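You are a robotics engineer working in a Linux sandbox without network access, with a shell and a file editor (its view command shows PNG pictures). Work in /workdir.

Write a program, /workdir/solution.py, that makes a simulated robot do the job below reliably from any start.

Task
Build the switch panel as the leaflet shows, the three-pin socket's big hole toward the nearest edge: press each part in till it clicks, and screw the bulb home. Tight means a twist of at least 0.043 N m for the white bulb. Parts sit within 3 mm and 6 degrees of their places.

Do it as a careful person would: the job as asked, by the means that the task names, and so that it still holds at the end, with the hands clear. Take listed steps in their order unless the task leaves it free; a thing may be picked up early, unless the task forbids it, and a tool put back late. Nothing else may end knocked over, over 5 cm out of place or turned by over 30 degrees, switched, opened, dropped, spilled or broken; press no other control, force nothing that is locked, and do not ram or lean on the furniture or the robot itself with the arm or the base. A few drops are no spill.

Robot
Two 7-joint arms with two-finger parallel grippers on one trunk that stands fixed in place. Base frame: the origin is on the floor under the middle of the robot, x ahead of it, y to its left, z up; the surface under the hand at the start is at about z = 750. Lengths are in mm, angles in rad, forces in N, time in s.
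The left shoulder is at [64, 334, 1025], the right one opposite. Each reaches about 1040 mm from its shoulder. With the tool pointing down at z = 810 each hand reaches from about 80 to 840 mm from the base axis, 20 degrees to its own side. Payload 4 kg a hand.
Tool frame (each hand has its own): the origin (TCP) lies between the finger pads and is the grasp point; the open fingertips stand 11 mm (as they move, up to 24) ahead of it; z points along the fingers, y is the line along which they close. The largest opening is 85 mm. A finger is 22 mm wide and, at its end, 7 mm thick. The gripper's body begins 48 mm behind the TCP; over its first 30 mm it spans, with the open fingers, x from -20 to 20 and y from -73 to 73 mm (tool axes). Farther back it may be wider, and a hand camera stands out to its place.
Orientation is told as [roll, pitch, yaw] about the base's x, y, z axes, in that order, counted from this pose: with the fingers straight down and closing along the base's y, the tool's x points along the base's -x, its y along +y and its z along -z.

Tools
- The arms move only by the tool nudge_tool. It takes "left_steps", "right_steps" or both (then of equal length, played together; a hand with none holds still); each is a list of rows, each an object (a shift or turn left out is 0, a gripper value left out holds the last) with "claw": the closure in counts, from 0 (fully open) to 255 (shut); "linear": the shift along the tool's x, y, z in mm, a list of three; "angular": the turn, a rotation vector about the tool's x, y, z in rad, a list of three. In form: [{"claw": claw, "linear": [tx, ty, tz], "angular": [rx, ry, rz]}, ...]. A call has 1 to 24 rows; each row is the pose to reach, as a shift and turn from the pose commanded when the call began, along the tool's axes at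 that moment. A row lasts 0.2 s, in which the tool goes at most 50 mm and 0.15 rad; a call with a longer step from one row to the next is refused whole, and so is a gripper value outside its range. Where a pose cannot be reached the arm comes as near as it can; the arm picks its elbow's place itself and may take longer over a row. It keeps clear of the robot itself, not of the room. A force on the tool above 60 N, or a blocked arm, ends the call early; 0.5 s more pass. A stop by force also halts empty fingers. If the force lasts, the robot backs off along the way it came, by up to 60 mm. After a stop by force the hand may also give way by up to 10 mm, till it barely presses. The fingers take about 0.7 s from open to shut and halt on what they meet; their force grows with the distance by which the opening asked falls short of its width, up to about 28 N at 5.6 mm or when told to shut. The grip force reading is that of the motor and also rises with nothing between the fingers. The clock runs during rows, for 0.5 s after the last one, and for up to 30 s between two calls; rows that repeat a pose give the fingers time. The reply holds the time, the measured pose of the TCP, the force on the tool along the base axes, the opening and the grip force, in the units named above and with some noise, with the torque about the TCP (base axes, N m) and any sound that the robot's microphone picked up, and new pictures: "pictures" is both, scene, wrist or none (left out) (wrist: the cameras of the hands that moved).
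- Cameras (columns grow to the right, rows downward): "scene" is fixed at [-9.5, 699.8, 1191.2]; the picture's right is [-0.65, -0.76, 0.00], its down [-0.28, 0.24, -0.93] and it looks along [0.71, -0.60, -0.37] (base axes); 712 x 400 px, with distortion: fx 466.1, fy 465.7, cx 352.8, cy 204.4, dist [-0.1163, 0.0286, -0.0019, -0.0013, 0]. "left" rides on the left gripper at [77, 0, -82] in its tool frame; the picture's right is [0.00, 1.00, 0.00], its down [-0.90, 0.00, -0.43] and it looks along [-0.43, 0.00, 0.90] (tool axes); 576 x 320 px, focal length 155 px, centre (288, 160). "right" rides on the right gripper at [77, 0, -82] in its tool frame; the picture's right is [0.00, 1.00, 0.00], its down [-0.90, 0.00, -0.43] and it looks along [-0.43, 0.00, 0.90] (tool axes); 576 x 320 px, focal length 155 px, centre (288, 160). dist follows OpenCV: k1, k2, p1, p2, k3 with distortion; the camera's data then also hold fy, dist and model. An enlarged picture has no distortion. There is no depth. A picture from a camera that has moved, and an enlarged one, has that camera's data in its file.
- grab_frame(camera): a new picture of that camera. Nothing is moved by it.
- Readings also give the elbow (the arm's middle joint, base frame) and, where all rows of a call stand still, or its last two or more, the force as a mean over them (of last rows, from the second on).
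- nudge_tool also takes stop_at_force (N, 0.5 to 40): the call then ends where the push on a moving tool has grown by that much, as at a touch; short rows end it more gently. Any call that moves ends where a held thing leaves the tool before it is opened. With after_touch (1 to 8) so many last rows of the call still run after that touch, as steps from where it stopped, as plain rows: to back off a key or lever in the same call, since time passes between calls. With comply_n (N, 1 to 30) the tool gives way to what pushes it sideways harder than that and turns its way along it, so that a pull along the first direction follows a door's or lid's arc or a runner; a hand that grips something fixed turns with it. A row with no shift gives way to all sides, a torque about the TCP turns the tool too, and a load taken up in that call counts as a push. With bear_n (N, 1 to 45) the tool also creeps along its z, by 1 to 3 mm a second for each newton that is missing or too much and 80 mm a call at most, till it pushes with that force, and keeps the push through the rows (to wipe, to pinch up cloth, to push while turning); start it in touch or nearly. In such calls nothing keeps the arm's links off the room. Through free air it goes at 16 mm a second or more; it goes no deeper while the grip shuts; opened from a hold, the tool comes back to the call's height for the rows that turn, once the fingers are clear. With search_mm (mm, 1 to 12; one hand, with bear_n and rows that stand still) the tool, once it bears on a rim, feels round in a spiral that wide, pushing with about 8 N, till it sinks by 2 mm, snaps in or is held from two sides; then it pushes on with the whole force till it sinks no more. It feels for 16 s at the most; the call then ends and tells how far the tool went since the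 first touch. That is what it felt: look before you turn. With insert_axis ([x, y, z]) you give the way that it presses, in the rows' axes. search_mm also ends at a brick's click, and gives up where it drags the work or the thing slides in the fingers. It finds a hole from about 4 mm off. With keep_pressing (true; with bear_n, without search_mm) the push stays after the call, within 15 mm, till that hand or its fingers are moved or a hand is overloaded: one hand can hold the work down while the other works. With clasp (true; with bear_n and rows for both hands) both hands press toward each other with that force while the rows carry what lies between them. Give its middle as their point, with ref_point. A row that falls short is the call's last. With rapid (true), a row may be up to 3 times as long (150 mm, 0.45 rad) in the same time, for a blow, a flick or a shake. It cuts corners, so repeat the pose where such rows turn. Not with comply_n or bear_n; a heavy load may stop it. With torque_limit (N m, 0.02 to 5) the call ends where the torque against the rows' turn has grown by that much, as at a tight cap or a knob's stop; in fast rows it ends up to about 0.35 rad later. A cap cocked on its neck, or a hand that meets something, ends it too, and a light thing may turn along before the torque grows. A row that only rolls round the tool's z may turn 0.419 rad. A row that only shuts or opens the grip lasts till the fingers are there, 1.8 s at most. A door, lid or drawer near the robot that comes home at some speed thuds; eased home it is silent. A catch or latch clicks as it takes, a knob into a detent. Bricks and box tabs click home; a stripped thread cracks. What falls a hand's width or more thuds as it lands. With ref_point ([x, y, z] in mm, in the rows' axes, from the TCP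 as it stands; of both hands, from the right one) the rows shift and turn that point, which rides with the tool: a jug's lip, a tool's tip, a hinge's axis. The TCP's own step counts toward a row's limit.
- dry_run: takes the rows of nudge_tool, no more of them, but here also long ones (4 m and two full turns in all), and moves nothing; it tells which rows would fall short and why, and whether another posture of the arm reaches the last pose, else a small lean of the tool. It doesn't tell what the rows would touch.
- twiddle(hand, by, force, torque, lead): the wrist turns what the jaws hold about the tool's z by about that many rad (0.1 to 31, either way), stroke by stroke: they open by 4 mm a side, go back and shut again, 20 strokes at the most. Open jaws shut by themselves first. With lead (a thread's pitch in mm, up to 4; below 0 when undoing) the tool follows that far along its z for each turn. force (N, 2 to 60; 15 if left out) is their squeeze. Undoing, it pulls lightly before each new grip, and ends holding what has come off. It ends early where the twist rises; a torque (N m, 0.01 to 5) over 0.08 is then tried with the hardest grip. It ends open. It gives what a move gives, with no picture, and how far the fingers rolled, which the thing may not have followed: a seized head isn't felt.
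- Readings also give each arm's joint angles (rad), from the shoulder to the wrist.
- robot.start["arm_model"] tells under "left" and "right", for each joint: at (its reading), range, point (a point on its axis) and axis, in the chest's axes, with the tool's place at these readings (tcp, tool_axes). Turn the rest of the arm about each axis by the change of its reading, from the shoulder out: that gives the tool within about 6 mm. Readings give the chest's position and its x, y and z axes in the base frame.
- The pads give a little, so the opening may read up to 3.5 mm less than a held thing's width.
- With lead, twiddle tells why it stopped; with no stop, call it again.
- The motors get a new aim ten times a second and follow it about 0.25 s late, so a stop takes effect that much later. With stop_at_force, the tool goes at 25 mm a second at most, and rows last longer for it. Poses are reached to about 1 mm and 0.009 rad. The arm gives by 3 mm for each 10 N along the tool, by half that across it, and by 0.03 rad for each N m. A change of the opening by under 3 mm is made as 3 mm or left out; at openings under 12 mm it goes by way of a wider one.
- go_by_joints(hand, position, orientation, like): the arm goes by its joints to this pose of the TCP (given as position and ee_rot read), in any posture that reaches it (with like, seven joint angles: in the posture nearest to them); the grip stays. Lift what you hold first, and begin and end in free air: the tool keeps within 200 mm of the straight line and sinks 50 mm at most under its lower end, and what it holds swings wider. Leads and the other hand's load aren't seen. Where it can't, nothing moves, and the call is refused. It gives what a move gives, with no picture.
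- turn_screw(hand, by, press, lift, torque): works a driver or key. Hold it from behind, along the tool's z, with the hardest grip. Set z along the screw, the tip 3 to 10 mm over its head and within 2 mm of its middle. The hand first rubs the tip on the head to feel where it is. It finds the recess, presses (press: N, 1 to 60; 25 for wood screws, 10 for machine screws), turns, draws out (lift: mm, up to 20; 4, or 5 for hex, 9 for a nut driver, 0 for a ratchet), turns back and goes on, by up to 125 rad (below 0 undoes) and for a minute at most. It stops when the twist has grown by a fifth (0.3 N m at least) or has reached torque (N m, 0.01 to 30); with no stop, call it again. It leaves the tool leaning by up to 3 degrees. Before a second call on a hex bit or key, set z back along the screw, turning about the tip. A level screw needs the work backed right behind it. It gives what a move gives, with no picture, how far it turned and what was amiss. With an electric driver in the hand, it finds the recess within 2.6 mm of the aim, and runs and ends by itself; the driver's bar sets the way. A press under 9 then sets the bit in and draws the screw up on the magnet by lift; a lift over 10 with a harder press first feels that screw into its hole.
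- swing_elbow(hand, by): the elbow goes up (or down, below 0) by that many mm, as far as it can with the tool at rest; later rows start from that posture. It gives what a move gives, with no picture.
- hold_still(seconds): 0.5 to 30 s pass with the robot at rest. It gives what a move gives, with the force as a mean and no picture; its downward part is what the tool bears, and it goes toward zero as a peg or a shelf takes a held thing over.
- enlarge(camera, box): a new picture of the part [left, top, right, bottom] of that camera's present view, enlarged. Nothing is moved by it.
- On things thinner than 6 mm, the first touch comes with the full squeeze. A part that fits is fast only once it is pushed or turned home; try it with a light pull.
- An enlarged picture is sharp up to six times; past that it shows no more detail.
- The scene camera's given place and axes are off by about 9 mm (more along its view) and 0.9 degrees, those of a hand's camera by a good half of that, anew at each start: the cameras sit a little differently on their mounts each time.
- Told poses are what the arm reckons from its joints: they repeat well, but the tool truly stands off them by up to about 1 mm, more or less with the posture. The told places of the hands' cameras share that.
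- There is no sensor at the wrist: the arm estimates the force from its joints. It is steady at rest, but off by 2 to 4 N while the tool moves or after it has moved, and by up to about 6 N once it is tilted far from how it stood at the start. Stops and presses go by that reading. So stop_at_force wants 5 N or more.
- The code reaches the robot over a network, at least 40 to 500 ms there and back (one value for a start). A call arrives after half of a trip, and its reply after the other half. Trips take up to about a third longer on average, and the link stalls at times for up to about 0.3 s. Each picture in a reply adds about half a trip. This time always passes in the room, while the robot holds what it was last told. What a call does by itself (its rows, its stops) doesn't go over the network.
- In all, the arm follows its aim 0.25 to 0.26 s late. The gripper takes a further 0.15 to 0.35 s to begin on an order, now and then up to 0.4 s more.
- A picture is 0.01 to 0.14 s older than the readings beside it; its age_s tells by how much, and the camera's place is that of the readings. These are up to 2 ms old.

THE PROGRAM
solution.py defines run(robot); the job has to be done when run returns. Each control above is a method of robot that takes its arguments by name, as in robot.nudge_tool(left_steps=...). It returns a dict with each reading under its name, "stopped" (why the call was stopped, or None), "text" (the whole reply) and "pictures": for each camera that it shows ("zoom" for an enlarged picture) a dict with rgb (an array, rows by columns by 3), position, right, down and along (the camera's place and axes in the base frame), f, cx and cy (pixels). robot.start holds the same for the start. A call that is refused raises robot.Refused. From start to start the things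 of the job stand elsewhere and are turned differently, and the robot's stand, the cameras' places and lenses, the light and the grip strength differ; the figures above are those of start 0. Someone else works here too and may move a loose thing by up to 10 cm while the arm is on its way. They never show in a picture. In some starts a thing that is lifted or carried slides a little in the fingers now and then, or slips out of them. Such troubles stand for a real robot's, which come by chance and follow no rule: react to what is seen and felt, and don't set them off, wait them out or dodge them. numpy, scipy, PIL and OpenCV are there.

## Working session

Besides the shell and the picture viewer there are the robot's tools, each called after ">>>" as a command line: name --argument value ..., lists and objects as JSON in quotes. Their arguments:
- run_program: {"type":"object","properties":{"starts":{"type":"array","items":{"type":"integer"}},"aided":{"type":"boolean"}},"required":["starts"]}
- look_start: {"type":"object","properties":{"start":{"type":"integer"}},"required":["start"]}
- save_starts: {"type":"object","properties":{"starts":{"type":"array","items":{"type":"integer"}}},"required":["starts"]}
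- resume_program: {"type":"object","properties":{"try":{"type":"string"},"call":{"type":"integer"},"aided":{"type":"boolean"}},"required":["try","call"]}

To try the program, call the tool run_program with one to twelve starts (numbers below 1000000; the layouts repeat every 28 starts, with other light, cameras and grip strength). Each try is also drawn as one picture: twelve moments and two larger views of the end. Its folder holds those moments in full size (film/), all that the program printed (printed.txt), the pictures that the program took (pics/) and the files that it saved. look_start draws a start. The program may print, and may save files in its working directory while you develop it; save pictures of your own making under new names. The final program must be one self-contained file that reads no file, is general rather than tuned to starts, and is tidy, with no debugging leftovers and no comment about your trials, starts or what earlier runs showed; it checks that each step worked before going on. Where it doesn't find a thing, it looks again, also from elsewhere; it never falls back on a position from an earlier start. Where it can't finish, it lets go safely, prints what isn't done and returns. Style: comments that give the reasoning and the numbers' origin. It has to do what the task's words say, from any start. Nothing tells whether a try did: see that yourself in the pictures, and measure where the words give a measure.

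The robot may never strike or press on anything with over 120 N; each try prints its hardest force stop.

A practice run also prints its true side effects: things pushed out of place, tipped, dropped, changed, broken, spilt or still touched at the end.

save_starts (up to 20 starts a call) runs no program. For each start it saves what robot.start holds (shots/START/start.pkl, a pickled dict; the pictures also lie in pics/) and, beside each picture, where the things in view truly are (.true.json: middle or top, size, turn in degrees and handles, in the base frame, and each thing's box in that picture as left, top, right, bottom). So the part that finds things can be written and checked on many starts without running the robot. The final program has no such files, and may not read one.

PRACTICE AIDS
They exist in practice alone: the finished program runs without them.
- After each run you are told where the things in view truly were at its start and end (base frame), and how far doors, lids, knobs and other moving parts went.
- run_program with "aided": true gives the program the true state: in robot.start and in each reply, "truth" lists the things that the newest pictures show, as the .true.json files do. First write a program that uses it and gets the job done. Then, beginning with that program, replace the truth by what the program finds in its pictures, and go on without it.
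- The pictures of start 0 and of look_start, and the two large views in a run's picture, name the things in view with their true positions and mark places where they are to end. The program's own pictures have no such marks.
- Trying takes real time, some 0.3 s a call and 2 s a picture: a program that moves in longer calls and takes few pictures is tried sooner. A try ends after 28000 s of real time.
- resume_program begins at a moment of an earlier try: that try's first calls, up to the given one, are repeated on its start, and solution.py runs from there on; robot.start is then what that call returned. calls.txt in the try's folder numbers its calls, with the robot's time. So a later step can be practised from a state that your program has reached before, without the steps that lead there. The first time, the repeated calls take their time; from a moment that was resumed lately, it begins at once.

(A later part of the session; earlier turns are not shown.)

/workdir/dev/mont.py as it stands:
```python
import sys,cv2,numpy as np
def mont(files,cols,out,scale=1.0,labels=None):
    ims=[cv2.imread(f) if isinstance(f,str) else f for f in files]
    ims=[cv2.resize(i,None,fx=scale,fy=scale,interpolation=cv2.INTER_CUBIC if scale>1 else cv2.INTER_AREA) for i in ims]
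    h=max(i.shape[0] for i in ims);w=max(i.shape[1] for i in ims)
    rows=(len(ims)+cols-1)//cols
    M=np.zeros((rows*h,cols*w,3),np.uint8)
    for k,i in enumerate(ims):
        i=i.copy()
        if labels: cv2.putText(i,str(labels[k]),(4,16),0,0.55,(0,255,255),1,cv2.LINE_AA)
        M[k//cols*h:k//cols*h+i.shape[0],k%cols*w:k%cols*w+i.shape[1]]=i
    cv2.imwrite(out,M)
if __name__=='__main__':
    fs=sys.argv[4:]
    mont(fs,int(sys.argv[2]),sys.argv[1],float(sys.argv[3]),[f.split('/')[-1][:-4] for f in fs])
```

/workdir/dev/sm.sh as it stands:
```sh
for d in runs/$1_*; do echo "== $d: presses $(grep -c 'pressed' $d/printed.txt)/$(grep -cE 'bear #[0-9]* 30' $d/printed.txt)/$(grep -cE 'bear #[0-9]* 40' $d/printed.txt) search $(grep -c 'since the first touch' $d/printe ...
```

```bash
cd /workdir && cat src/40_kin.py src/45_room.py src/50_arm.py
```

```text
# ----------------------------------------------------------------------------------------------
# What an arm can reach
# ----------------------------------------------------------------------------------------------

DOWN = np.diag([-1.0, 1.0, -1.0])   # the tool's axes at roll, pitch and yaw 0


class Kinematics:
    """With all joints at 0 the arm points straight up and its axes are z, y, z, y, z, y, z in turn.
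    They miss each other by 12 mm at most, so a ball shoulder and a ball wrist, with the elbow straight
    up between them, are model enough for choosing poses; the robot itself finds the exact postures."""

    def __init__(self, model, chest):
        points, axes = np.array(model["point"]) + chest, unit(np.array(model["axis"]))
        tool = pose(np.array(model["tcp"]) + chest, np.array(model["tool_axes"]).T)
        for j, reading in enumerate(model["at"]):
            back = pose(points[j]) @ turn(-axes[j] * reading) @ pose(-points[j])
            points[j + 1:], axes[j + 1:], tool = apply(back, points[j + 1:]), axes[j + 1:] @ back[:3, :3].T, back @ tool
        self.tool_axes, self.signs = tool[:3, :3], np.sign(axes.sum(1))[4:]
        self.limits = np.array(model["range"])[4:, 1]
        self.shoulder = np.r_[points[0, :2], points[1, 2]]
        self.upper, self.fore = points[3, 2] - points[1, 2], points[5, 2] - points[3, 2]
        self.hand = tool[2, 3] - points[5, 2]

    def wrist(self, tools):
        """For tool poses: the wrist's place, its distance from the shoulder, its three joint angles, and
        by how much the upper arm leans toward it."""
        place = tools[:, :3, 3] - self.hand * tools[:, :3, 2]
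        span, out = np.linalg.norm(place - self.shoulder, axis=1), unit(place - self.shoulder)
        cosine = np.clip((self.fore ** 2 + span ** 2 - self.upper ** 2) / (2 * self.fore * span), -1, 1)[:, None]
        hinge = unit(np.cross(Z, out))
        fore = cosine * out - np.sqrt(1 - cosine ** 2) * np.cross(out, hinge)
        R = np.stack([np.cross(hinge, fore), hinge, fore], 1) @ tools[:, :3, :3] @ self.tool_axes.T
        angles = np.c_[np.arctan2(R[:, 1, 2], R[:, 0, 2]), np.arccos(np.clip(R[:, 2, 2], -1, 1)),
                       np.arctan2(R[:, 2, 1], -R[:, 2, 0])]
        lean = np.arccos(out[:, 2]) - np.arcsin(np.sqrt(1 - cosine[:, 0] ** 2) * self.fore / self.upper)
        return place, span, angles * self.signs, lean

    def strain(self, tools):
        """0 for tool poses that are reached with ease, up to 1 near a limit, inf beyond."""
        place, span, angles, lean = self.wrist(tools)
        swing, bend, roll = np.abs(angles).T
        # Each term is a margin in units of a comfortable one. Stretched out, or with the wrist straight or
        # the upper arm upright, small moves of the tool take large ones of the joints. The last two keep
        # the wrist off the trunk and off the other arm where that is parked.
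        least = np.min([(self.upper + self.fore - 9 - span) / 50, (span - 275) / 60, (lean - 0.08) / 0.2,
                        (self.limits[1] - 0.1 - bend) / 0.3, (bend - 0.2) / 0.35,
                        (2.2 - swing) / 0.8, (self.limits[2] - 0.2 - roll) / 0.4,
                        (place[:, 0] - 190) / 100, (place[:, 1] * np.sign(self.shoulder[1]) + 200) / 120], axis=0)
        return np.where(least > 0, (1 - np.minimum(least, 1)) ** 2, np.inf)

    def elbow_top(self, tool):
        """How high the elbow can be."""
        return self.shoulder[2] + self.upper * np.cos(self.wrist(tool[None])[3][0])

    def path(self, start, goal, roll):
        """Poses along a straight line. The tool tips over by the shortest way, but rolls about its own
        axis whichever way round keeps the last joint, now at the angle roll, farthest from its limit."""
        share = np.linspace(0, 1, 200)[:, None]
        tipping = unit(np.cross(start[:3, 2], goal[:3, 2])) * angle_between(start[:3, 2], goal[:3, 2])
        rest = untwist(inverse(turn(tipping) @ start) @ goal)[5]
        paths = np.tile(np.eye(4), (3, len(share), 1, 1))
        for path, rolling in zip(paths, (rest, rest - 2 * np.pi, rest + 2 * np.pi)):
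            path[:, :3, 3] = start[:3, 3] * (1 - share) + goal[:3, 3] * share
            path[:, :3, :3] = (Rotation.from_rotvec(share * tipping).as_matrix() @ start[:3, :3]
                               @ Rotation.from_rotvec(share * Z * rolling).as_matrix())
        rolls = np.unwrap([self.wrist(path)[2][:, 2] for path in paths])
        return paths[np.argmin(np.abs(roll + rolls[:, -1] - rolls[:, 0]))]


# ----------------------------------------------------------------------------------------------
# What stands in the way
# ----------------------------------------------------------------------------------------------

CELL = 2.0
GROUND = ground_grid((650, 0), 450, CELL, TABLE)[:, 175:-175]   # x from 100 to 1200, y within 900


def cells(points):
    """The columns and rows of GROUND under some points."""
    return (points[..., :2] - GROUND[0, 0, :2].astype(points.dtype)) / CELL


def patch(mm):
    return np.ones((round(mm / CELL) | 1,) * 2, np.uint8)


def grown(mask, mm):
    return cv2.dilate(mask.astype(np.uint8), patch(2 * mm)) > 0


def opened(mask, mm):
    """What is left of a mask where it is at least so wide."""
    return cv2.morphologyEx(mask.astype(np.uint8), cv2.MORPH_OPEN, patch(mm)) > 0


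def closed(mask, mm):
    return cv2.morphologyEx(mask.astype(np.uint8), cv2.MORPH_CLOSE, patch(mm)) > 0


def wood_behind(views, points):
    """Whether some picture shows wood where a point is: then nothing of another colour is there."""
    return np.any([view.shows(points) & (at_pixels(view.odds()[..., 0], view.project(points)) > 0.6) for view in views], axis=0)


def find_table(views):
    """The cells of the ground where some picture shows wood, and those of the table's whole top."""
    wood = opened(wood_behind(views, GROUND), 10)
    patches = ndimage.label(opened(wood, 30))[0]
    largest = np.argwhere(patches == 1 + np.argmax(np.bincount(patches.ravel(), minlength=2)[1:]))[:, ::-1]
    top = cv2.fillConvexPoly(np.zeros(wood.shape, np.uint8), cv2.convexHull(largest.astype(np.int32)), 1)
    return wood, top > 0


def find_leaflets(wood, top, panel):
    """The heights of what is large and has the table in front of it: the leaflets, which lean back by
    35 degrees (taken as 30), and the wall."""
    covered = Heights([(PANEL, panel)]).wide > 0
    large = opened(~wood & ~covered & (np.cumsum(top, axis=1) > 300 / CELL), 90)
    large = grown(large, 15) & ~wood
    return np.minimum(np.cumsum(large, axis=1) * CELL * np.tan(np.pi / 3), 400) + 8 * large


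def find_clutter(views, things, top, leaflets):
    """The heights of all that is not known: where the steepest pictures show something other than plain
    wood. That takes in the rack, which has the table's colour but sharp edges. It is 20 mm high, and
    nothing small on the table is over 50."""
    odd, weights = np.zeros((2, *top.shape))
    for view in views:
        uv = view.project(GROUND)
        unknown = cv2.dilate((view.expected(things) >= 0).astype(np.uint8), np.ones((7, 7))) == 0
        weight = (view.shows(GROUND) & at_pixels(unknown, uv)) * unit(view.eye - GROUND)[..., 2] ** 10 * view.f ** 2
        shade = tones(cv2.GaussianBlur(view.rgb, (0, 0), 1))[..., 2]
        odd += weight * at_pixels((view.odds()[..., 0] < 0.4) | (np.hypot(*np.gradient(shade)) > 0.05), uv)
        weights += weight
    # Known things cast shadows, and a leaflet hides the table on either side of it.
    plain = grown(Heights(things).top > 0, 11) | grown(~top, 11) | ndimage.maximum_filter1d(leaflets > 0, 81, axis=0)
    small = opened(closed((odd > 0.5 * weights) & ~plain, 20), 10) & ~plain
    level = np.zeros(top.shape)
    level[small] = np.where(wood_behind(views, GROUND[small] + 22 * Z), 22, 50)
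    return (TABLE + np.maximum(leaflets, level)).astype(np.float32)


class Heights:
    """How high the clutter and some known things stand over each cell of the ground. As nothing overhangs
    in such a map, a hand that is clear at a pose is also clear on its way straight up from there."""

    def __init__(self, things, clutter=0.0):
        top = np.zeros(GROUND.shape[:2], np.float32) + np.float32(clutter)
        for solids, T in things:
            for points in (apply(T, solid.points) for solid in solids if not solid.mark):
                outline = cv2.convexHull(np.round(cells(points)).astype(np.int32))
                x, y, width, length = cv2.boundingRect(np.maximum(outline, 0))
                part = top[y:y + length, x:x + width]
                if part.size:
                    sheet = cv2.fillConvexPoly(np.zeros_like(part), outline - np.int32((x, y)), float(points[:, 2].max()))
                    np.maximum(part, sheet, out=part)
        self.top = top
        # The hand's front gets 2 mm of room on all sides. Its back gets 12, as it is tested at coarser points.
        self.near, self.wide = cv2.dilate(top, patch(6)), cv2.dilate(top, patch(26))

    def over(self, heights, tools, points):
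        placed = points @ np.swapaxes(tools[:, :3, :3], 1, 2).astype(np.float32) + tools[:, None, :3, 3].astype(np.float32)
        return (placed[..., 2] - at_pixels(heights, cells(placed) + 0.5)).min(1)

    def clearance(self, tools, opening):
        """For tool poses: by how much the hand could sink before its front touches, and before its back is
        within 4 mm of something."""
        front, back = gripper_points(round(opening))
        return self.over(self.near, tools, front), self.over(self.wide, tools, back) - 4


# ----------------------------------------------------------------------------------------------
# Moving an arm
# ----------------------------------------------------------------------------------------------

SHUT = 255
# Each hand looks the table over from four standpoints on its side: x, y, the lean that the reach asks for,
# and the x of the middles of two close pictures. The first is where it parks, with the joints at PARKED.
STATIONS = [(420, 520, 0.0, (370, 560)), (685, 400, 0.42, (720, 880)),
            (685, 60, 0.42, (720, 880)), (420, 60, 0.0, (370, 560))]
STATION_LEVEL = TABLE + 320
PARKED = [-0.5, 0.25, 0, 1.5, 0, 1.35, 0.5]


class Trouble(Exception):
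    """A step has not worked: things may no longer be where they were thought to be."""


def leaning(place, lean, yaw=np.pi):
    """A tool pose whose fingers point off straight down by a level vector (rad). With yaw pi the camera
    is on the far side and the last joint in the middle of its range."""
    return pose(place) @ turn((lean[1], -lean[0], 0)) @ turn(Z * yaw) @ pose(axes=DOWN)


class Arm:
    def __init__(self, robot, name):
        start = robot.start
        self.robot, self.name = robot, name
        self.kinematics = Kinematics(start["arm_model"][name], start["chest position"])
        self.side = np.sign(self.kinematics.shoulder[1])
        self.clicks = 0
        self.read(start)
        picture = start["pictures"][name]
        self.lens = inverse(self.pose) @ camera_pose(picture)
        self.f, self.size = picture["f"], np.array(picture["rgb"].shape[1::-1])
        self.mount, self.gains = np.eye(4), None
        self.stations = [leaning((x, y * self.side, STATION_LEVEL), (lean, 0)) for x, y, lean, _ in STATIONS]
        self.load, self.source = None, None   # the points of the part in hand, and the pose it was taken at
        self.tried = []                       # poses that have been tried for the present part

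    def listen(self, reply):
        self.clicks += len(re.findall(r"heard.*(?:snap|click)", reply["text"]))

    def read(self, reply):
        place, angles, self.joints, self.elbow, self.opening = (
            reply[f"{self.name}_{key}"] for key in ("position", "ee_rot", "joint angles", "elbow", "grip_width"))
        self.pose = pose(place, Rotation.from_euler("xyz", angles).as_matrix() @ DOWN)
        self.listen(reply)
        return reply["stopped"]

    def rows(self, poses, closure=None, **options):
        """One call through some poses. Gives why it was stopped, if it was. The rows are counted from where
        the tool stands rather than from where it was sent, so that each call makes up for the last one's error."""
        grip = {} if closure is None else {"claw": closure}
        steps = [dict(linear=six[:3].tolist(), angular=six[3:].tolist(), **grip)
                 for six in (untwist(inverse(self.pose) @ T) for T in poses)]
        return self.read(self.robot.nudge_tool(**{self.name + "_steps": steps}, **options))

    def line(self, goal, step, **options):
        """A short straight move in rows of about step mm; the last is repeated to let the arm settle."""
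        six = untwist(inverse(self.pose) @ goal)
        count = int(min(max(np.linalg.norm(six[:3]) / step, np.linalg.norm(six[3:]) / 0.12), 22)) + 1
        return self.rows([self.pose @ twist(six * min(k / count, 1)) for k in range(1, count + 2)], **options)

    def settle(self, goal):
        """Go to a nearby pose, and once more if the first move ends over 0.5 mm off to the side."""
        self.line(goal, 3)
        if np.hypot(*(self.pose - goal)[:2, 3]) > 0.5:
            self.line(goal, 3)

    def rise(self, by, **options):
        return self.line(shifted(self.pose, by * Z), 15, **options)

    def bear(self, force, **options):
        """Push straight down with a force for 2 s."""
        self.rows([self.pose] * 10, bear_n=force, insert_axis=(-self.pose[2, :3]).tolist(), **options)

    def push(self, force):
        """The arm gives most at its shoulder, so it would push outward with half the force as well, which jams
        a part in its slot. So it gives way sideways."""
        self.bear(force, comply_n=3)

    def grip(self, closure):
        self.read(self.robot.nudge_tool(**{self.name + "_steps": [{"claw": closure}]}))

    def let_go(self, slack):
        self.load = None
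        self.grip(claw(self.opening + slack))
        self.rise(HOVER)

    def travel(self, goal, heights, closure=None):
        """Go to a pose over all that is in the way. The way is no higher than need be, so that a part that
        slips out doesn't fall far."""
        sag = self.kinematics.elbow_top(self.pose) - self.elbow[2]
        if sag > 45:   # the elbow drifts round; the reach was planned with it up
            self.read(self.robot.swing_elbow(hand=self.name, by=float(sag)))
        for _ in range(3):
            path = self.kinematics.path(self.pose, goal, self.joints[6])
            room = np.min(heights.clearance(path, self.opening) + heights.clearance(path, 85), axis=0)
            if self.load is not None:
                room = np.minimum(room, heights.over(heights.wide, path, self.load))
            lift = ndimage.uniform_filter1d(ndimage.maximum_filter1d(np.maximum(25 - room, 0), 41), 21)
            rise, fall = np.linspace(0, lift[0], 60), np.linspace(lift[-1], 0, 60)
            path = np.concatenate([path[[0] * 60], path, path[[-1] * 60]])
            path[:, 2, 3] += np.r_[rise, lift, fall]
            self.follow(path, closure)
            distance, angle = gap(self.pose, goal)
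            if distance < 8 and angle < 0.06:
                return
        raise Trouble(f"the {self.name} arm fell short of a pose")

    def follow(self, path, closure):
        # The rows share the way evenly, each under the 50 mm and 0.15 rad that a row may have.
        turns = Rotation.from_matrix(np.swapaxes(path[:-1, :3, :3], 1, 2) @ path[1:, :3, :3]).magnitude()
        done = np.r_[0, np.cumsum(np.maximum(np.linalg.norm(np.diff(path[:, :3, 3], axis=0), axis=1) / 40, turns / 0.115))]
        marks = np.searchsorted(done, np.linspace(0, done[-1], int(done[-1]) + 2)[1:])
        poses = list(path[marks]) + [path[-1]]
        for first in range(0, len(poses), 24):
            distance, angle = gap(self.pose, poses[first])
            if distance > 49.5 or angle > 0.149:
                return   # it has fallen behind
            stopped = self.rows(poses[first:first + 24], closure)
            if stopped:
                raise Trouble(f"the {self.name} arm was stopped on its way: {stopped}")

    def parked(self):
        return gap(self.pose, self.stations[0])[0] < 10

    def park(self, heights):
        """Go out of the other arm's way. Joints that have wound up are unwound there, far from everything."""
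        if not self.parked():
            with suppress(Trouble):
                self.travel(self.stations[0], heights(), 0)
        wound = np.abs(np.subtract(self.joints, PARKED)).max() > 1.8
        if gap(self.pose, self.stations[0])[0] < 150 and (wound or not self.parked()):
            with suppress(self.robot.Refused):
                self.read(self.robot.go_by_joints(hand=self.name, position=self.stations[0][:3, 3].tolist(),
                                                  orientation=[0, 0, np.pi], like=PARKED))
        if not self.parked():
            raise Trouble(f"the {self.name} arm can't get out of the way")

    def look(self, point, span):
        """A picture of about span mm round a point, as far as the camera sees it from here."""
        local = apply(inverse(self.pose @ self.lens @ self.mount), point)
        depth = max(local[2], 20)
        half = self.size / 2 * np.clip(span * self.f / depth / self.size[1], 1 / 6, 1)
        middle = np.clip(self.size / 2 + self.f * local[:2] / depth, half, self.size - half)
        reply = self.robot.enlarge(camera=self.name, box=[round(v) for v in (*middle - half, *middle + half)])
        self.listen(reply)
        view = View(reply["pictures"]["zoom"], self.gains, self.lens, self.mount, self.opening)
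        self.gains = view.gains
        return view
```

```bash
cd /workdir && cat src/60_plan.py; sh dev/sm.sh 025; ls runs/025_start13 runs/025_start16; cat runs/025_start13/printed.txt | cut -c1-300 | tail; cat runs/025_start16/printed.txt | cut -c1-300 | tail; tail -4 runs/025_start13/calls.txt runs/025_start16/calls.txt | cut -c1-200
```

```text
# ----------------------------------------------------------------------------------------------
# Choosing the arm, the grip and the way
# ----------------------------------------------------------------------------------------------

HOVER = 60.0   # how far over a pose the hand stops to look
# Fingers that let go and rise straight up must close along a nearly level line. To take a part that has fallen
# askew they may slant more: however it lies, one of its three axes has a slope under 0.58.
LEVEL, SLANTING = 0.33, 0.6

# A part is taken by an arm with a grip and brought to a goal. If that is a seat, the hand has room to
# bring it to within short mm of there, and place is its entry in STEPS; else it is set down to be taken anew.
Move = namedtuple("Move", "cost part arm grip goal place short")


class Part:
    """A loose part. doubt scales how far its pose may be off; squared tells that a holder's turn is known."""

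    def __init__(self, kind, T):
        self.kind, self.pose = kind, T
        self.doubt, self.squared = 1.0, False


def holding(arms, grips, poses, heights, slack, slope=LEVEL):
    """For a part at each of some poses and each of its grips: the cost for each arm (inf if it can't), and
    the fingers' clearance when they are shut on the part or slack mm wider. The line along which they close
    may rise by slope."""
    shape = len(poses), len(grips)
    tools = (np.array(poses)[:, None] @ np.array([grip.pose for grip in grips])).reshape(-1, 4, 4)
    widths = np.tile([grip.width for grip in grips], len(poses))
    lean = angle_between(tools[:, :3, 2], -Z)
    cost, room = np.full((len(arms), len(tools)), np.inf), np.full(len(tools), -np.inf)
    level = (lean < 1.0) & (np.abs(tools[:, 2, 1]) < slope)
    for own, arm in zip(cost, arms):
        strain = np.maximum(*(arm.kinematics.strain(shifted(tools[level], Z * up)) for up in (0, HOVER)))
        own[level] = 2 * strain + 0.6 * lean[level] ** 2
        for T in arm.tried:   # what has been tried has not worked
            own += 0.7 * np.all(np.abs(tools - T) < (0.3, 0.3, 0.3, 25), axis=(1, 2))
    reached = np.isfinite(cost).any(0)
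    for width in set(widths[reached]):
        some = reached & (widths == width)
        front, back = np.min([heights.clearance(tools[some], min(w, 85)) for w in (width, width + slack)], axis=0)
        room[some] = np.where(back > 0, front, -np.inf)
    # A camera on the low side of a leaning hand sees little of what the hand comes down on.
    cost += 0.3 * np.maximum(-tools[:, 2, 0], 0) + 6 * np.maximum(np.abs(tools[:, 2, 1]) - LEVEL, 0)
    return cost.reshape(-1, *shape), room.reshape(shape)


def on_table(arms, grips, poses, heights, slack, slope=LEVEL):
    """The costs (arms, poses, grips) of taking a part up or setting it down."""
    cost, room = holding(arms, grips, poses, heights, slack, slope)
    return np.where(room > 0, cost + 0.3 * np.clip(1 - room / 3, 0, 1), np.inf)


def seats(kind, seat):
    """The poses in which a part fits its seat."""
    return [seat @ turn(Z * 2 * np.pi * k / kind.turns) for k in range(kind.turns)]


def at_seat(arms, kind, poses, heights):
    """The costs of putting a part in, and by how much the hand falls short. Once it is nearly half way
    in it stays, and the fingertips can press it home."""
    cost, room = holding(arms, kind.grips, poses, heights, 10)
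    short = np.maximum(0.5 - room, 0)
    low_camera = np.maximum(-(poses[:, None, 2, :3] * [grip.pose[:3, 0] for grip in kind.grips]).sum(-1), 0)
    allowed = 0.58 * kind.depth if kind.presses else 0
    # A plug that is let go half way in tends to jam on its pins.
    cost += (2.0 if kind in (GREEN_PLUG, BLACK_PLUG) else 0.3) * (short > 0) + np.minimum(short, 20) / kind.depth
    return np.where(short <= allowed, cost + 1.2 * low_camera, np.inf), short


def clear_spots(heights, top):
    """Places to set a part down at: for five regions within easy reach, the one with most room round it."""
    room = cv2.distanceTransform((top & (heights.top <= TABLE)).astype(np.uint8), cv2.DIST_L2, 3) * CELL
    spots = set()
    for anchor in ((420, 250), (420, 0), (420, -250), (620, 280), (620, -280)):
        merit = np.minimum(room, 110) - 0.25 * np.linalg.norm(GROUND[..., :2] - anchor, axis=-1)
        spots.add(np.argmax(np.where(room > 48, merit, -np.inf)))
    return GROUND.reshape(-1, 3)[list(spots)]


def plan(arms, parts, places, panel, heights_without, top, ways, slack):
    """The cheapest first move toward bringing one of some parts, all of one kind, to one of its places.
    Where no grip suits both the part's pose and a seat, it is set down on the way, lying in one of some ways."""
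    kind = parts[0].kind
    stop_over = 1.8   # the cost of setting a part down and taking it anew
    grip_costs = np.array([grip.cost for grip in kind.grips])
    goals = np.array([T for _, at in places for T in seats(kind, panel @ pose(at))])
    heights = heights_without(parts[0] if len(parts) == 1 else None)
    ends, short = at_seat(arms, kind, goals, heights)
    starts = np.concatenate([on_table(arms, kind.grips, [part.pose], heights_without(part), slack, SLANTING)
                             for part in parts], axis=1)
    starts += grip_costs + np.array([0.25 * arm.parked() for arm in arms])[:, None, None]
    if (starts.min(1) + ends.min(1)).min() > stop_over + 0.3:
        rests = np.array([pose(spot) @ turn(Z * k * np.pi / 6) @ rest for spot in clear_spots(heights, top)
                          for rest in ways for k in range(12 if rest[2, 2] < 0.999 else max(12 // kind.turns, 1))])
        between = on_table(arms, kind.grips, rests, heights, slack)
        goals, ends = np.concatenate([goals, rests]), np.concatenate([ends, between + np.inf], axis=1)
        for _ in range(3):
            onward = (between + grip_costs + ends.min(1, keepdims=True)).min((0, 2))
            ends[:, len(short):] = between + stop_over + onward[:, None]
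    total = starts.min(1) + ends.min(1)
    arm, grip = np.unravel_index(total.argmin(), total.shape)
    part, goal = starts[arm, :, grip].argmin(), ends[arm, :, grip].argmin()
    seat = (places[goal // kind.turns], short[goal, grip]) if goal < len(short) else (None, 0.0)
    return Move(total.min(), parts[part], arms[arm], kind.grips[grip], goals[goal], *seat)


def plan_rough(arms, part, heights, top):
    """For a part that no grip suits where it lies: a grip that is askew about the vertical, or shallower. The
    part may or may not turn into line as the fingers shut, so it is only moved to a clear spot."""
    up = part.pose[2, :3]
    grips = [Grip(pose(grip.centre + higher * up) @ turn(up * a) @ pose(-grip.centre) @ grip.pose, grip.centre,
                  round(grip.width + 22 * abs(a)), grip.cost + 4 * abs(a) + 0.5 * higher, True)
             for grip in part.kind.grips for a in np.linspace(-0.45, 0.45, 7) for higher in (0, 2.5)]
    goals = [pose(spot) @ turn(Z * k * np.pi / 4) @ resting(part.kind.solids, up)
             for spot in clear_spots(heights, top) for k in range(8)]
    starts = on_table(arms, grips, [part.pose], heights, 10)[:, 0] + [grip.cost for grip in grips]
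    usable = np.flatnonzero(np.isfinite(starts.min(0)))
    if not len(usable):
        raise Trouble(f"no hand can get at the {part.kind.name}")
    total = starts[:, None, usable] + on_table(arms, [grips[k] for k in usable], goals, heights, 10)
    arm, goal, grip = np.unravel_index(total.argmin(), total.shape)
    return Move(total.min(), part, arms[arm], grips[usable[grip]], goals[goal], None, 0.0)


def best_hold(arms, grips, poses, heights, slack, extra=0.0):
    """The arm and the tool's pose for the easiest of some grips on a thing at any of some poses."""
    cost, room = holding(arms, grips, poses, heights, slack)
    cost += np.array([0.5 * arm.parked() for arm in arms])[:, None, None] + [grip.cost for grip in grips] + extra
    cost = np.where(room > 0, cost, np.inf)
    if not np.isfinite(cost.min()):
        raise Trouble("no arm has room or reach")
    arm, T, grip = np.unravel_index(cost.argmin(), cost.shape)
    tool = poses[T] @ grips[grip].pose
    arms[arm].tried.append(tool)
    return arms[arm], tool, grips[grip]


def over_ball(arms, ball):
    """An arm, its pose on the bulb's ball, and one over that to look from. To turn the bulb the tool must be
    within some 5 degrees of upright, so it leans no more than the reach asks for."""
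    for lean, arm in product(np.radians(range(15)), sorted(arms, key=lambda arm: arm.parked())):
        outward = unit((ball - arm.kinematics.shoulder)[:2])
        tool, hover = (leaning(ball + up * Z, (lean + more) * outward) @ pose((16 - tip(BALL)) * Z)
                       for up, more in ((0, 0), (55, 0.12)))
        if np.isfinite(arm.kinematics.strain(np.array([tool, hover]))).all():
            return arm, tool, hover
    raise Trouble("no arm reaches the bulb")
== runs/025_start13: presses 0/0/0 search 0 askew 0 thud 0 
== runs/025_start14: presses 11/0/0 search 13 askew 0 thud 0 TypeError: 'Heights' object is not callable
      #4 go_by_joints 
LA: the white switch isn't where it was seen
  NEW [('white switch', [772.0, 505.0, 762.0], 0.19)]
      3 LA: the bulb isn't in the fingers
      5 LA: the bulb isn't in its place
== runs/025_start16: presses 0/0/0 search 0 askew 0 thud 0 
== runs/025_start17: presses 9/0/0 search 11 askew 1 thud 0 TypeError: 'Heights' object is not callable
      3 LA: the bulb isn't in the fingers
== runs/025_start18: presses 12/3/2 search 13 askew 0 thud 0 TypeError: 'Heights' object is not callable
LA: the white switch isn't where it was seen
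  NEW [('white switch', [563.0, 247.0, 762.0], 0.19)]
      #558 nudge_tool heard: snap /  passed its limit at 60 N 
== runs/025_start19: presses 10/0/0 search 12 askew 0 thud 0 TypeError: 'Heights' object is not callable
      #147 go_by_joints 
LA: the fan regulator isn't in the fingers
  NEW [('bulb', [597.0, -385.0, 762.0], 0.21), ('fan regulator', [774.0, -157.0, 766.0], 1.0)]
LA: the left arm was stopped on its way: stopped in row 7 (left hand): the held thing left the tool; the commanded pose is now the
  NEW [('white switch', [629.0, 264.0, 762.0], 0.19)]
== runs/025_start20: presses 9/0/0 search 12 askew 1 thud 0 TypeError: 'Heights' object is not callable
LA: the fan regulator isn't in the fingers
  NEW [('fan regulator', [447.0, 85.0, 766.0], 1.0)]
LA: the right arm was stopped on its way: stopped in row 5 (right hand): the held thing left the tool; the commanded pose is now t
  NEW [('white switch', [455.0, 3.0, 761.0], 0.19)]
== runs/025_start21: presses 10/0/0 search 11 askew 1 thud 0 TypeError: 'Heights' object is not callable
LA: the white switch isn't where it was seen
  NEW [('white switch', [418.0, -49.0, 762.0], 0.19)]
== runs/025_start22: presses 10/0/0 search 14 askew 0 thud 0 TypeError: 'Heights' object is not callable
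== runs/025_start23: presses 9/0/0 search 11 askew 1 thud 0 TypeError: 'Heights' object is not callable
LA: the three-pin socket isn't where it was seen
  NEW [('three-pin socket', [447.0, -316.0, 765.0], 1.0), ('white switch', [486.0, 505.0, 762.0], 0.19)]
      #505 nudge_tool  passed its limit at 60 N 
LA: the green plug isn't in the fingers
  NEW [('green plug', [864.0, -192.0, 759.0], -0.0)]
      7 LA: no hand can get at the green plug
== runs/025_start24: presses 11/0/0 search 13 askew 0 thud 0 TypeError: 'Heights' object is not callable
LA: the panel isn't where it was seen
  NEW [('white switch', [422.0, -0.0, 762.0], 0.19)]
LA: the left arm was stopped on its way: stopped in row 13 (left hand): the held thing left the tool; the commanded pose is now th
  NEW [('green plug', [571.0, -306.0, 759.0], -0.0)]
LA: the black plug isn't where it was seen
  NEW [('black plug', [590.0, -335.0, 763.0], 1.0)]
LA: the right arm was stopped on its way: stopped in row 4 (right hand): the held thing left the tool; the commanded pose is now t
  NEW [('black plug', [608.0, -279.0, 763.0], 1.0)]
== runs/025_start25: presses 6/0/0 search 14 askew 1 thud 0 TypeError: 'Heights' object is not callable
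LA: the right arm was stopped on its way: stopped in row 6 (right hand): the held thing left the tool; the commanded pose is now t
  NEW [('fan regulator', [489.0, -167.0, 766.0], 1.0)]
LA: the right arm was stopped on its way: stopped in row 4 (right hand): the held thing left the tool; the commanded pose is now t
  NEW [('fan regulator', [517.0, -123.0, 766.0], 1.0)]
LA: the red indicator doesn't come up
  NEW [('red indicator', [608.0, -97.0, 766.0], 1.0)]
runs/025_start13:
calls.txt
film
film.png
pics
printed.txt
solution.py

runs/025_start16:
calls.txt
film
film.png
pics
printed.txt
solution.py
  SURVEY #46 18 missing [] low [('white switch', [378.0, 111.0, 762.0], 0.55), ('black plug', [576.0, -451.0, 763.0], 0.49), ('two-pin socket', [435.0, -305.0, 766.0], 0.48)]tail: option used in invalid context -- 4
```

```bash
cd /workdir && for s in 13 16; do tail -n 3 runs/025_start$s/calls.txt | cut -c1-200; ls -la --time-style=full-iso runs/025_start$s | head; ls -la --time-style=full-iso runs/025_start$s/pics | tail -n 2; done; ls -ld --time-style=full-iso runs/025_*; free -m; cat /sys/fs/cgroup/memory.max 2>/dev/null; cat /sys/fs/cgroup/memory.events 2>/dev/null; cat dev/fh.py; cat dev/st.py dev/lib.py
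```

```text
44 65.4 s enlarge
45 70.6 s nudge_tool
46 70.8 s enlarge
total 1620
drwxr-xr-x  4 agent agent    4096 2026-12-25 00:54:03.810093510 +0000 .
drwxr-xr-x 78 agent agent    4096 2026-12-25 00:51:31.922088814 +0000 ..
-rw-r--r--  1 agent agent     871 1970-01-01 00:00:00.000000000 +0000 calls.txt
drwxr-xr-x  2 agent agent    4096 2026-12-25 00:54:03.502093501 +0000 film
-rw-r--r--  1 agent agent 1528437 1970-01-01 00:00:00.000000000 +0000 film.png
drwxr-xr-x  2 agent agent    4096 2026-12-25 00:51:16.927052119 +0000 pics
-rw-r--r--  1 agent agent     175 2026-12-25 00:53:50.958093113 +0000 printed.txt
-rw-r--r--  1 agent agent   99673 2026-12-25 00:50:00.742224142 +0000 solution.py
-rw-r--r-- 1 agent agent    197 1970-01-01 00:00:00.000000000 +0000 056_zoom.json
-rw-r--r-- 1 agent agent 320048 1970-01-01 00:00:00.000000000 +0000 056_zoom.png
44 60.5 s enlarge
45 65.5 s nudge_tool
46 65.6 s enlarge
total 1660
drwxr-xr-x  4 agent agent    4096 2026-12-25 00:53:53.886093203 +0000 .
drwxr-xr-x 78 agent agent    4096 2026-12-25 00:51:31.922088814 +0000 ..
-rw-r--r--  1 agent agent     871 1970-01-01 00:00:00.000000000 +0000 calls.txt
drwxr-xr-x  2 agent agent    4096 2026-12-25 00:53:53.310093185 +0000 film
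-rw-r--r--  1 agent agent 1575436 1970-01-01 00:00:00.000000000 +0000 film.png
drwxr-xr-x  2 agent agent    4096 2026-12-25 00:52:15.507390865 +0000 pics
-rw-r--r--  1 agent agent       0 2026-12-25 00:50:41.734087262 +0000 printed.txt
-rw-r--r--  1 agent agent   99673 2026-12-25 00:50:41.337455357 +0000 solution.py
-rw-r--r-- 1 agent agent    198 1970-01-01 00:00:00.000000000 +0000 056_zoom.json
-rw-r--r-- 1 agent agent 306897 1970-01-01 00:00:00.000000000 +0000 056_zoom.png
drwxr-xr-x 4 agent agent 4096 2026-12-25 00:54:03.810093510 +0000 runs/025_start13
drwxr-xr-x 4 agent agent 4096 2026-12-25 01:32:17.542164430 +0000 runs/025_start14
drwxr-xr-x 4 agent agent 4096 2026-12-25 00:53:53.886093203 +0000 runs/025_start16
drwxr-xr-x 4 agent agent 4096 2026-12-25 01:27:09.766154914 +0000 runs/025_start17
drwxr-xr-x 4 agent agent 4096 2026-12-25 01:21:53.034145121 +0000 runs/025_start18
drwxr-xr-x 4 agent agent 4096 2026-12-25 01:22:02.694145419 +0000 runs/025_start19
drwxr-xr-x 4 agent agent 4096 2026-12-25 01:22:01.610145386 +0000 runs/025_start20
drwxr-xr-x 4 agent agent 4096 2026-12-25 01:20:47.330143089 +0000 runs/025_start21
drwxr-xr-x 4 agent agent 4096 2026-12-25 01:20:49.666143161 +0000 runs/025_start22
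drwxr-xr-x 4 agent agent 4096 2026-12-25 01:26:51.742154356 +0000 runs/025_start23
drwxr-xr-x 4 agent agent 4096 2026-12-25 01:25:38.694152098 +0000 runs/025_start24
drwxr-xr-x 4 agent agent 4096 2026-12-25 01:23:46.550148630 +0000 runs/025_start25
               total        used        free      shared  buff/cache   available
Mem:            3984         360        3420          13         438        3624
Swap:              0           0           0
exec(open('/workdir/dev/lib.py').read())
from PIL import Image
import os,collections
KINDS={k.name:k for k in KIT}
def SOL(n): return PANEL if n=='panel' else KINDS[n].solids
_pm={}
def picfile(run,call):
    if run not in _pm:
        cs=[int(l.split()[0]) for l in open(f'runs/{run}/calls.txt') if 'enlarge' in l]
        fs=sorted(glob.glob(f'runs/{run}/pics/*_zoom.png'),key=lambda f:int(os.path.basename(f).split('_')[0]));_pm[run]=dict(zip(cs,fs))
    return _pm[run][call]
def mkview(run,rec):
    call,arm,gains,lens,mount,opening=rec;f=picfile(run,call)
    c=json.load(open(f[:-3]+'json'));c['rgb']=np.array(Image.open(f).convert('RGB'));return View(c,gains,lens,mount,opening)
def recs(pat):
    for d in sorted(glob.glob(f'runs/{pat}*')):
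        if os.path.exists(d+'/fits.pkl'):
            for r in pickle.load(open(d+'/fits.pkl','rb')):
                r['run']=os.path.basename(d)
                if r['solids'] and all(n for n,_ in r['others']): yield r
def ov(view,solids,T,others,text=''):
    im=np.clip(view.rgb,0,255).astype('u1')[...,::-1].copy();s=outline_samples(view,solids,T,list(others),300)
    if s is not None:
        for u in view.project(s[0]): cv2.circle(im,(int(u[0]*16-8),int(u[1]*16-8)),9,(255,0,255),-1,cv2.LINE_AA,4)
    cv2.putText(im,text,(4,16),0,.5,(0,255,255),1);return im
def sheet(ims,cols,path,crop=None):
    if crop: ims=[np.r_[i[:20,:crop],i[20:,288-crop//2:288+crop//2]] for i in ims]
    while len(ims)%cols: ims.append(ims[0]*0)
    cv2.imwrite(path,np.vstack([np.hstack(ims[i:i+cols]) for i in range(0,len(ims),cols)]))
def oth(r): return [(SOL(n),T) for n,T in r['others']]
import zlib
def state(run,call): return pickle.loads(zlib.decompress(open(f'runs/{run}/state{call:03d}.pkl','rb').read()))
def surveys(run): return [int(m) for m in re.findall(r'SURVEY #(\d+)',open(f'runs/{run}/printed.txt').read())]
def survey_views(run,call):
    st=state(run,call);picfile(run,min(int(l.split()[0]) for l in open(f'runs/{run}/calls.txt') if 'enlarge' in l))
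    cs=[c for c in sorted(_pm[run]) if c<=call];first=call==surveys(run)[0]
    cs=cs[-28:-4] if first else cs[-24:];V=[]
    for i,c in enumerate(cs):
        left=json.load(open(picfile(run,cs[i//12*12+(0)])[:-3]+'json'))['position'][1]+json.load(open(picfile(run,cs[i//12*12+11])[:-3]+'json'))['position'][1]>0
        lens,f,size,mount,gains=st['arms'][0 if left else 1]
        V.append(mkview(run,(c,None,gains,lens,mount,85)))
    fixed=[(PANEL,st['panel'])]+[(KINDS[k].solids,st['panel']@T) for k,T in st['seated']]
    top=np.unpackbits(st['top'])[:GROUND[...,0].size].reshape(GROUND.shape[:2])>0
    return st,V,[v for i,v in enumerate(V) if i%3],fixed,top
def crops(views,place,span,path,items=(),n=6):
    vs=sorted([v for v in views if v.shows(place[None])[0]],key=lambda v:v.pixel(place)/max(unit(v.eye-place)[2],.1)**2)[:n];ims=[]
    for v in vs:
        s=320/(span/v.pixel(place));u=v.project(place)
        M=np.array([[s,0,160-s*(u[0]-.5)],[0,s,160-s*(u[1]-.5)]]);im=cv2.warpAffine(np.clip(v.rgb,0,255).astype('u1')[...,::-1],M,(320,320),flags=cv2.INTER_CUBIC)
        for sol,T,o in items:
            q=outline_samples(v,sol,T,o,200)
            if q is not None:
                for p in (v.project(q[0])-u)*s+160: cv2.circle(im,(int(p[0]),int(p[1])),1,(255,0,255),-1)
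        ims.append(im)
    while len(ims)<n: ims.append(np.zeros((320,320,3),"u1"))
    if path: cv2.imwrite(path,np.hstack(ims))
    return ims
def redo(run,call,earlier=False):
    st,V,C,fixed,top=survey_views(run,call);wood,top=find_table(V);leaf=find_leaflets(wood,top,st['panel']);allowed=top&(leaf==0)&(np.abs(GROUND[...,1])<640)
    E=[]
    if earlier:
        prev=max(c for c in (int(f[-7:-4]) for f in glob.glob(f'runs/{run}/state???.pkl')) if c<call)
        E=[Part(KINDS[k],T) for k,T,_,_ in state(run,prev)['loose']]
    t=time.time();F=find_parts(C,[KINDS[k] for k,_ in st['todo']],fixed,allowed,E)
    return st,C,fixed,F,time.time()-t
exec(open('/workdir/dev/lib.py').read())
import zlib
KINDS={k.name:k for k in KIT}
class FA(Arm):
    def __init__(s,m,n,v):
        s.kinematics=Kinematics(m[n],np.array([0,0,1024.8]));s.name=n;s.side=np.sign(s.kinematics.shoulder[1]);s.lens,s.f,s.size,s.mount,s.gains=v;s.p=False;s.tried=[]
    def parked(s): return s.p
def job(path):
    st=pickle.loads(zlib.decompress(open(path,'rb').read()));j=Job.__new__(Job)
    j.arms=[FA(st['model'],n,v) for n,v in zip(('left','right'),st['arms'])]
    j.panel=st['panel'];j.top=np.unpackbits(st['top'])[:GROUND[...,0].size].reshape(GROUND.shape[:2])>0;j.clutter=(st['clutter']+TABLE).astype('f4')
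    j.todo=[(KINDS[k],a) for k,a in st['todo']];j.seated=[(KINDS[k],T) for k,T in st['seated']];j.loose=[]
    for k,T,l,q in st['loose']: p=Part(KINDS[k],T);p.loose=l;p.squared=q;j.loose.append(p)
    return j
from PIL import Image
def pic(run,n,arm,opening=85):
    fs=sorted(glob.glob(f'runs/{run}/pics/*_zoom.png'));f=fs[n] if isinstance(n,int) else f'runs/{run}/pics/{n}_zoom.png'
    c=json.load(open(f[:-3]+'json'));c['rgb']=np.array(Image.open(f).convert('RGB'));return View(c,arm.gains,arm.lens,arm.mount,opening)
import sys,pickle,time,glob,json
sys.path.insert(0,'/workdir/dev')
for f in sorted(glob.glob('/workdir/src/*.py')): exec(compile(open(f).read(),f,'exec'))
from mont import mont
np.set_printoptions(precision=2,suppress=True,linewidth=170)
NAMES={'white switch':SWITCH,'porcelain fuse':FUSE,'red indicator':LAMP,'two-pin socket':TWO_PIN,'three-pin socket':THREE_PIN,'fan regulator':REGULATOR,'batten holder':HOLDER,'blue knob':KNOB}
def rpy2T(p,r): return pose(p,Rotation.from_euler('xyz',r).as_matrix()@DOWN)
def truth_of(n):
    out={}
    for c in('left','right','scene'):
        for t in json.load(open(f'/workdir/shots/{n%28}/pics/000_{c}.true.json'))['things']: out[tuple(t['centre'])]=t
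    return list(out.values())
def overlay(view,items,scale=1):
    im=cv2.resize(np.clip(view.rgb,0,255).astype('u1')[...,::-1],None,fx=scale,fy=scale,interpolation=cv2.INTER_CUBIC)
    for i,(solids,T) in enumerate(items):
        s=outline_samples(view,solids,T,items[:i]+items[i+1:],300)
        if s is None: continue
        for u in view.project(s[0])*scale: cv2.circle(im,(int(u[0]*16-8),int(u[1]*16-8)),8,(255,0,255),-1,cv2.LINE_AA,4)
    return im
def load(path):
    L,st=pickle.load(open(path,'rb'));V={'left':[],'right':[]}
    for l in L:
        if l[0]=='grip': continue
        h=l[1];lens=inverse(rpy2T(st[h+'_position'],st[h+'_ee_rot']))@camera_pose(st['pictures'][h])
        v=View(l[3],V[h][-1].gains if V[h] else None,lens,np.eye(4),l[2][1]);v.name=l[0];V[h].append(v)
    return V,st
```

```bash
cd /workdir && cat src/25_colours.py; cat dev/ed.py; grep -n "odds()\|\.rgb" src/*.py | cut -c1-170
```

```text
# ----------------------------------------------------------------------------------------------
# Colours
# ----------------------------------------------------------------------------------------------

COLOURS = ["wood", "olive", "white", "beige", "grey", "steel", "dark", "brown", "red", "green", "blue", "brass"]
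WOOD, OLIVE = (136, 106, 72), (148, 135, 81)
# The mean and the spread of each colour's tones, lit and in shade, measured in pictures that were
# balanced to give the table the colour WOOD. The spreads are widened for other cameras and light.
PALETTE = [("wood", (0.245, -0.345, 4.68), (0.025, 0.04, 0.2)), ("wood", (0.23, -0.31, 4.25), (0.03, 0.05, 0.3)),
           ("olive", (0.088, -0.46, 4.85), (0.022, 0.045, 0.2)), ("olive", (0.068, -0.335, 5.08), (0.016, 0.048, 0.14)),
           ("white", (0.07, -0.115, 5.32), (0.025, 0.035, 0.16)), ("white", (0.105, -0.16, 4.9), (0.03, 0.04, 0.2)),
           ("white", (0.125, -0.195, 4.52), (0.03, 0.035, 0.2)),
           ("beige", (0.105, -0.24, 5.33), (0.02, 0.035, 0.14)), ("beige", (0.135, -0.285, 4.98), (0.019, 0.036, 0.19)),
           ("grey", (0.055, -0.07, 4.92), (0.022, 0.025, 0.14)), ("grey", (0.06, -0.085, 4.65), (0.025, 0.028, 0.18)),
           ("steel", (0.11, -0.17, 4.75), (0.05, 0.07, 0.3)),
           ("dark", (0.07, -0.08, 4.45), (0.022, 0.024, 0.15)), ("dark", (0.105, -0.12, 4.0), (0.03, 0.035, 0.2)),
           ("dark", (0.19, -0.26, 3.5), (0.06, 0.08, 0.25)), ("dark", (0.5, -0.28, 2.7), (0.14, 0.12, 0.3)),
           ("brown", (0.46, -0.41, 3.75), (0.06, 0.07, 0.25)), ("brown", (0.36, -0.25, 4.2), (0.06, 0.06, 0.22)),
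           ("red", (1.1, -0.12, 3.95), (0.2, 0.12, 0.3)), ("green", (-0.6, -0.57, 4.7), (0.16, 0.1, 0.3)),
           ("blue", (-0.3, 0.46, 4.45), (0.12, 0.12, 0.3)), ("brass", (0.32, -0.85, 4.6), (0.08, 0.2, 0.35))]


# Shade and the light that the table throws back make the pale colours alike, and the dark ones.
FAMILIES = [("white", "beige", "grey", "steel"), ("dark", "brown"), ("red",), ("green",), ("blue",), ("brass",)]


def likenesses():
    """How far a pixel taken for one colour (columns) counts as another (rows)."""
    shares = {pair: 0.7 for family in FAMILIES for pair in product(family, repeat=2)}
    # Beige and grey are the farthest apart of their family; black plastic with a sheen looks like grey in shade.
    shares.update({("beige", "grey"): 0.35, ("grey", "beige"): 0.35,
                   ("dark", "grey"): 0.6, ("dark", "steel"): 0.45, ("grey", "dark"): 0.45})
    return np.array([[1 if a == b else shares.get((a, b), 0) for b in COLOURS] for a in COLOURS], np.float32)


ALIKE = likenesses()


def sub(f,a,b):
    f='/workdir/src/'+f if '/' not in f else f
    s=open(f).read();assert s.count(a)==1,(f,a,s.count(a));open(f,'w').write(s.replace(a,b))
src/30_vision.py:61:        self.rgb = picture["rgb"] * np.float32(gains * exposure(picture["rgb"] * gains))
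src/30_vision.py:87:            self._odds = colour_odds(cv2.GaussianBlur(self.rgb, (0, 0), 0.7)).astype(np.float16)
src/30_vision.py:110:        return at_pixels(self.odds(), self.project(points)).astype(np.float32), self.shows(points)
src/30_vision.py:115:        return cv2.remap(self.rgb, at[..., 0], at[..., 1], cv2.INTER_LINEAR, borderMode=cv2.BORDER_REPLICATE)
src/35_find.py:86:    mask = (view.odds()[..., alike].sum(-1) > 0.5) & (explained == 0) & ~view.hidden()
src/45_room.py:35:    return np.any([view.shows(points) & (at_pixels(view.odds()[..., 0], view.project(points)) > 0.6) for view in views], axis=0)
src/45_room.py:65:        shade = tones(cv2.GaussianBlur(view.rgb, (0, 0), 1))[..., 2]
src/45_room.py:66:        odd += weight * at_pixels((view.odds()[..., 0] < 0.4) | (np.hypot(*np.gradient(shade)) > 0.05), uv)
```

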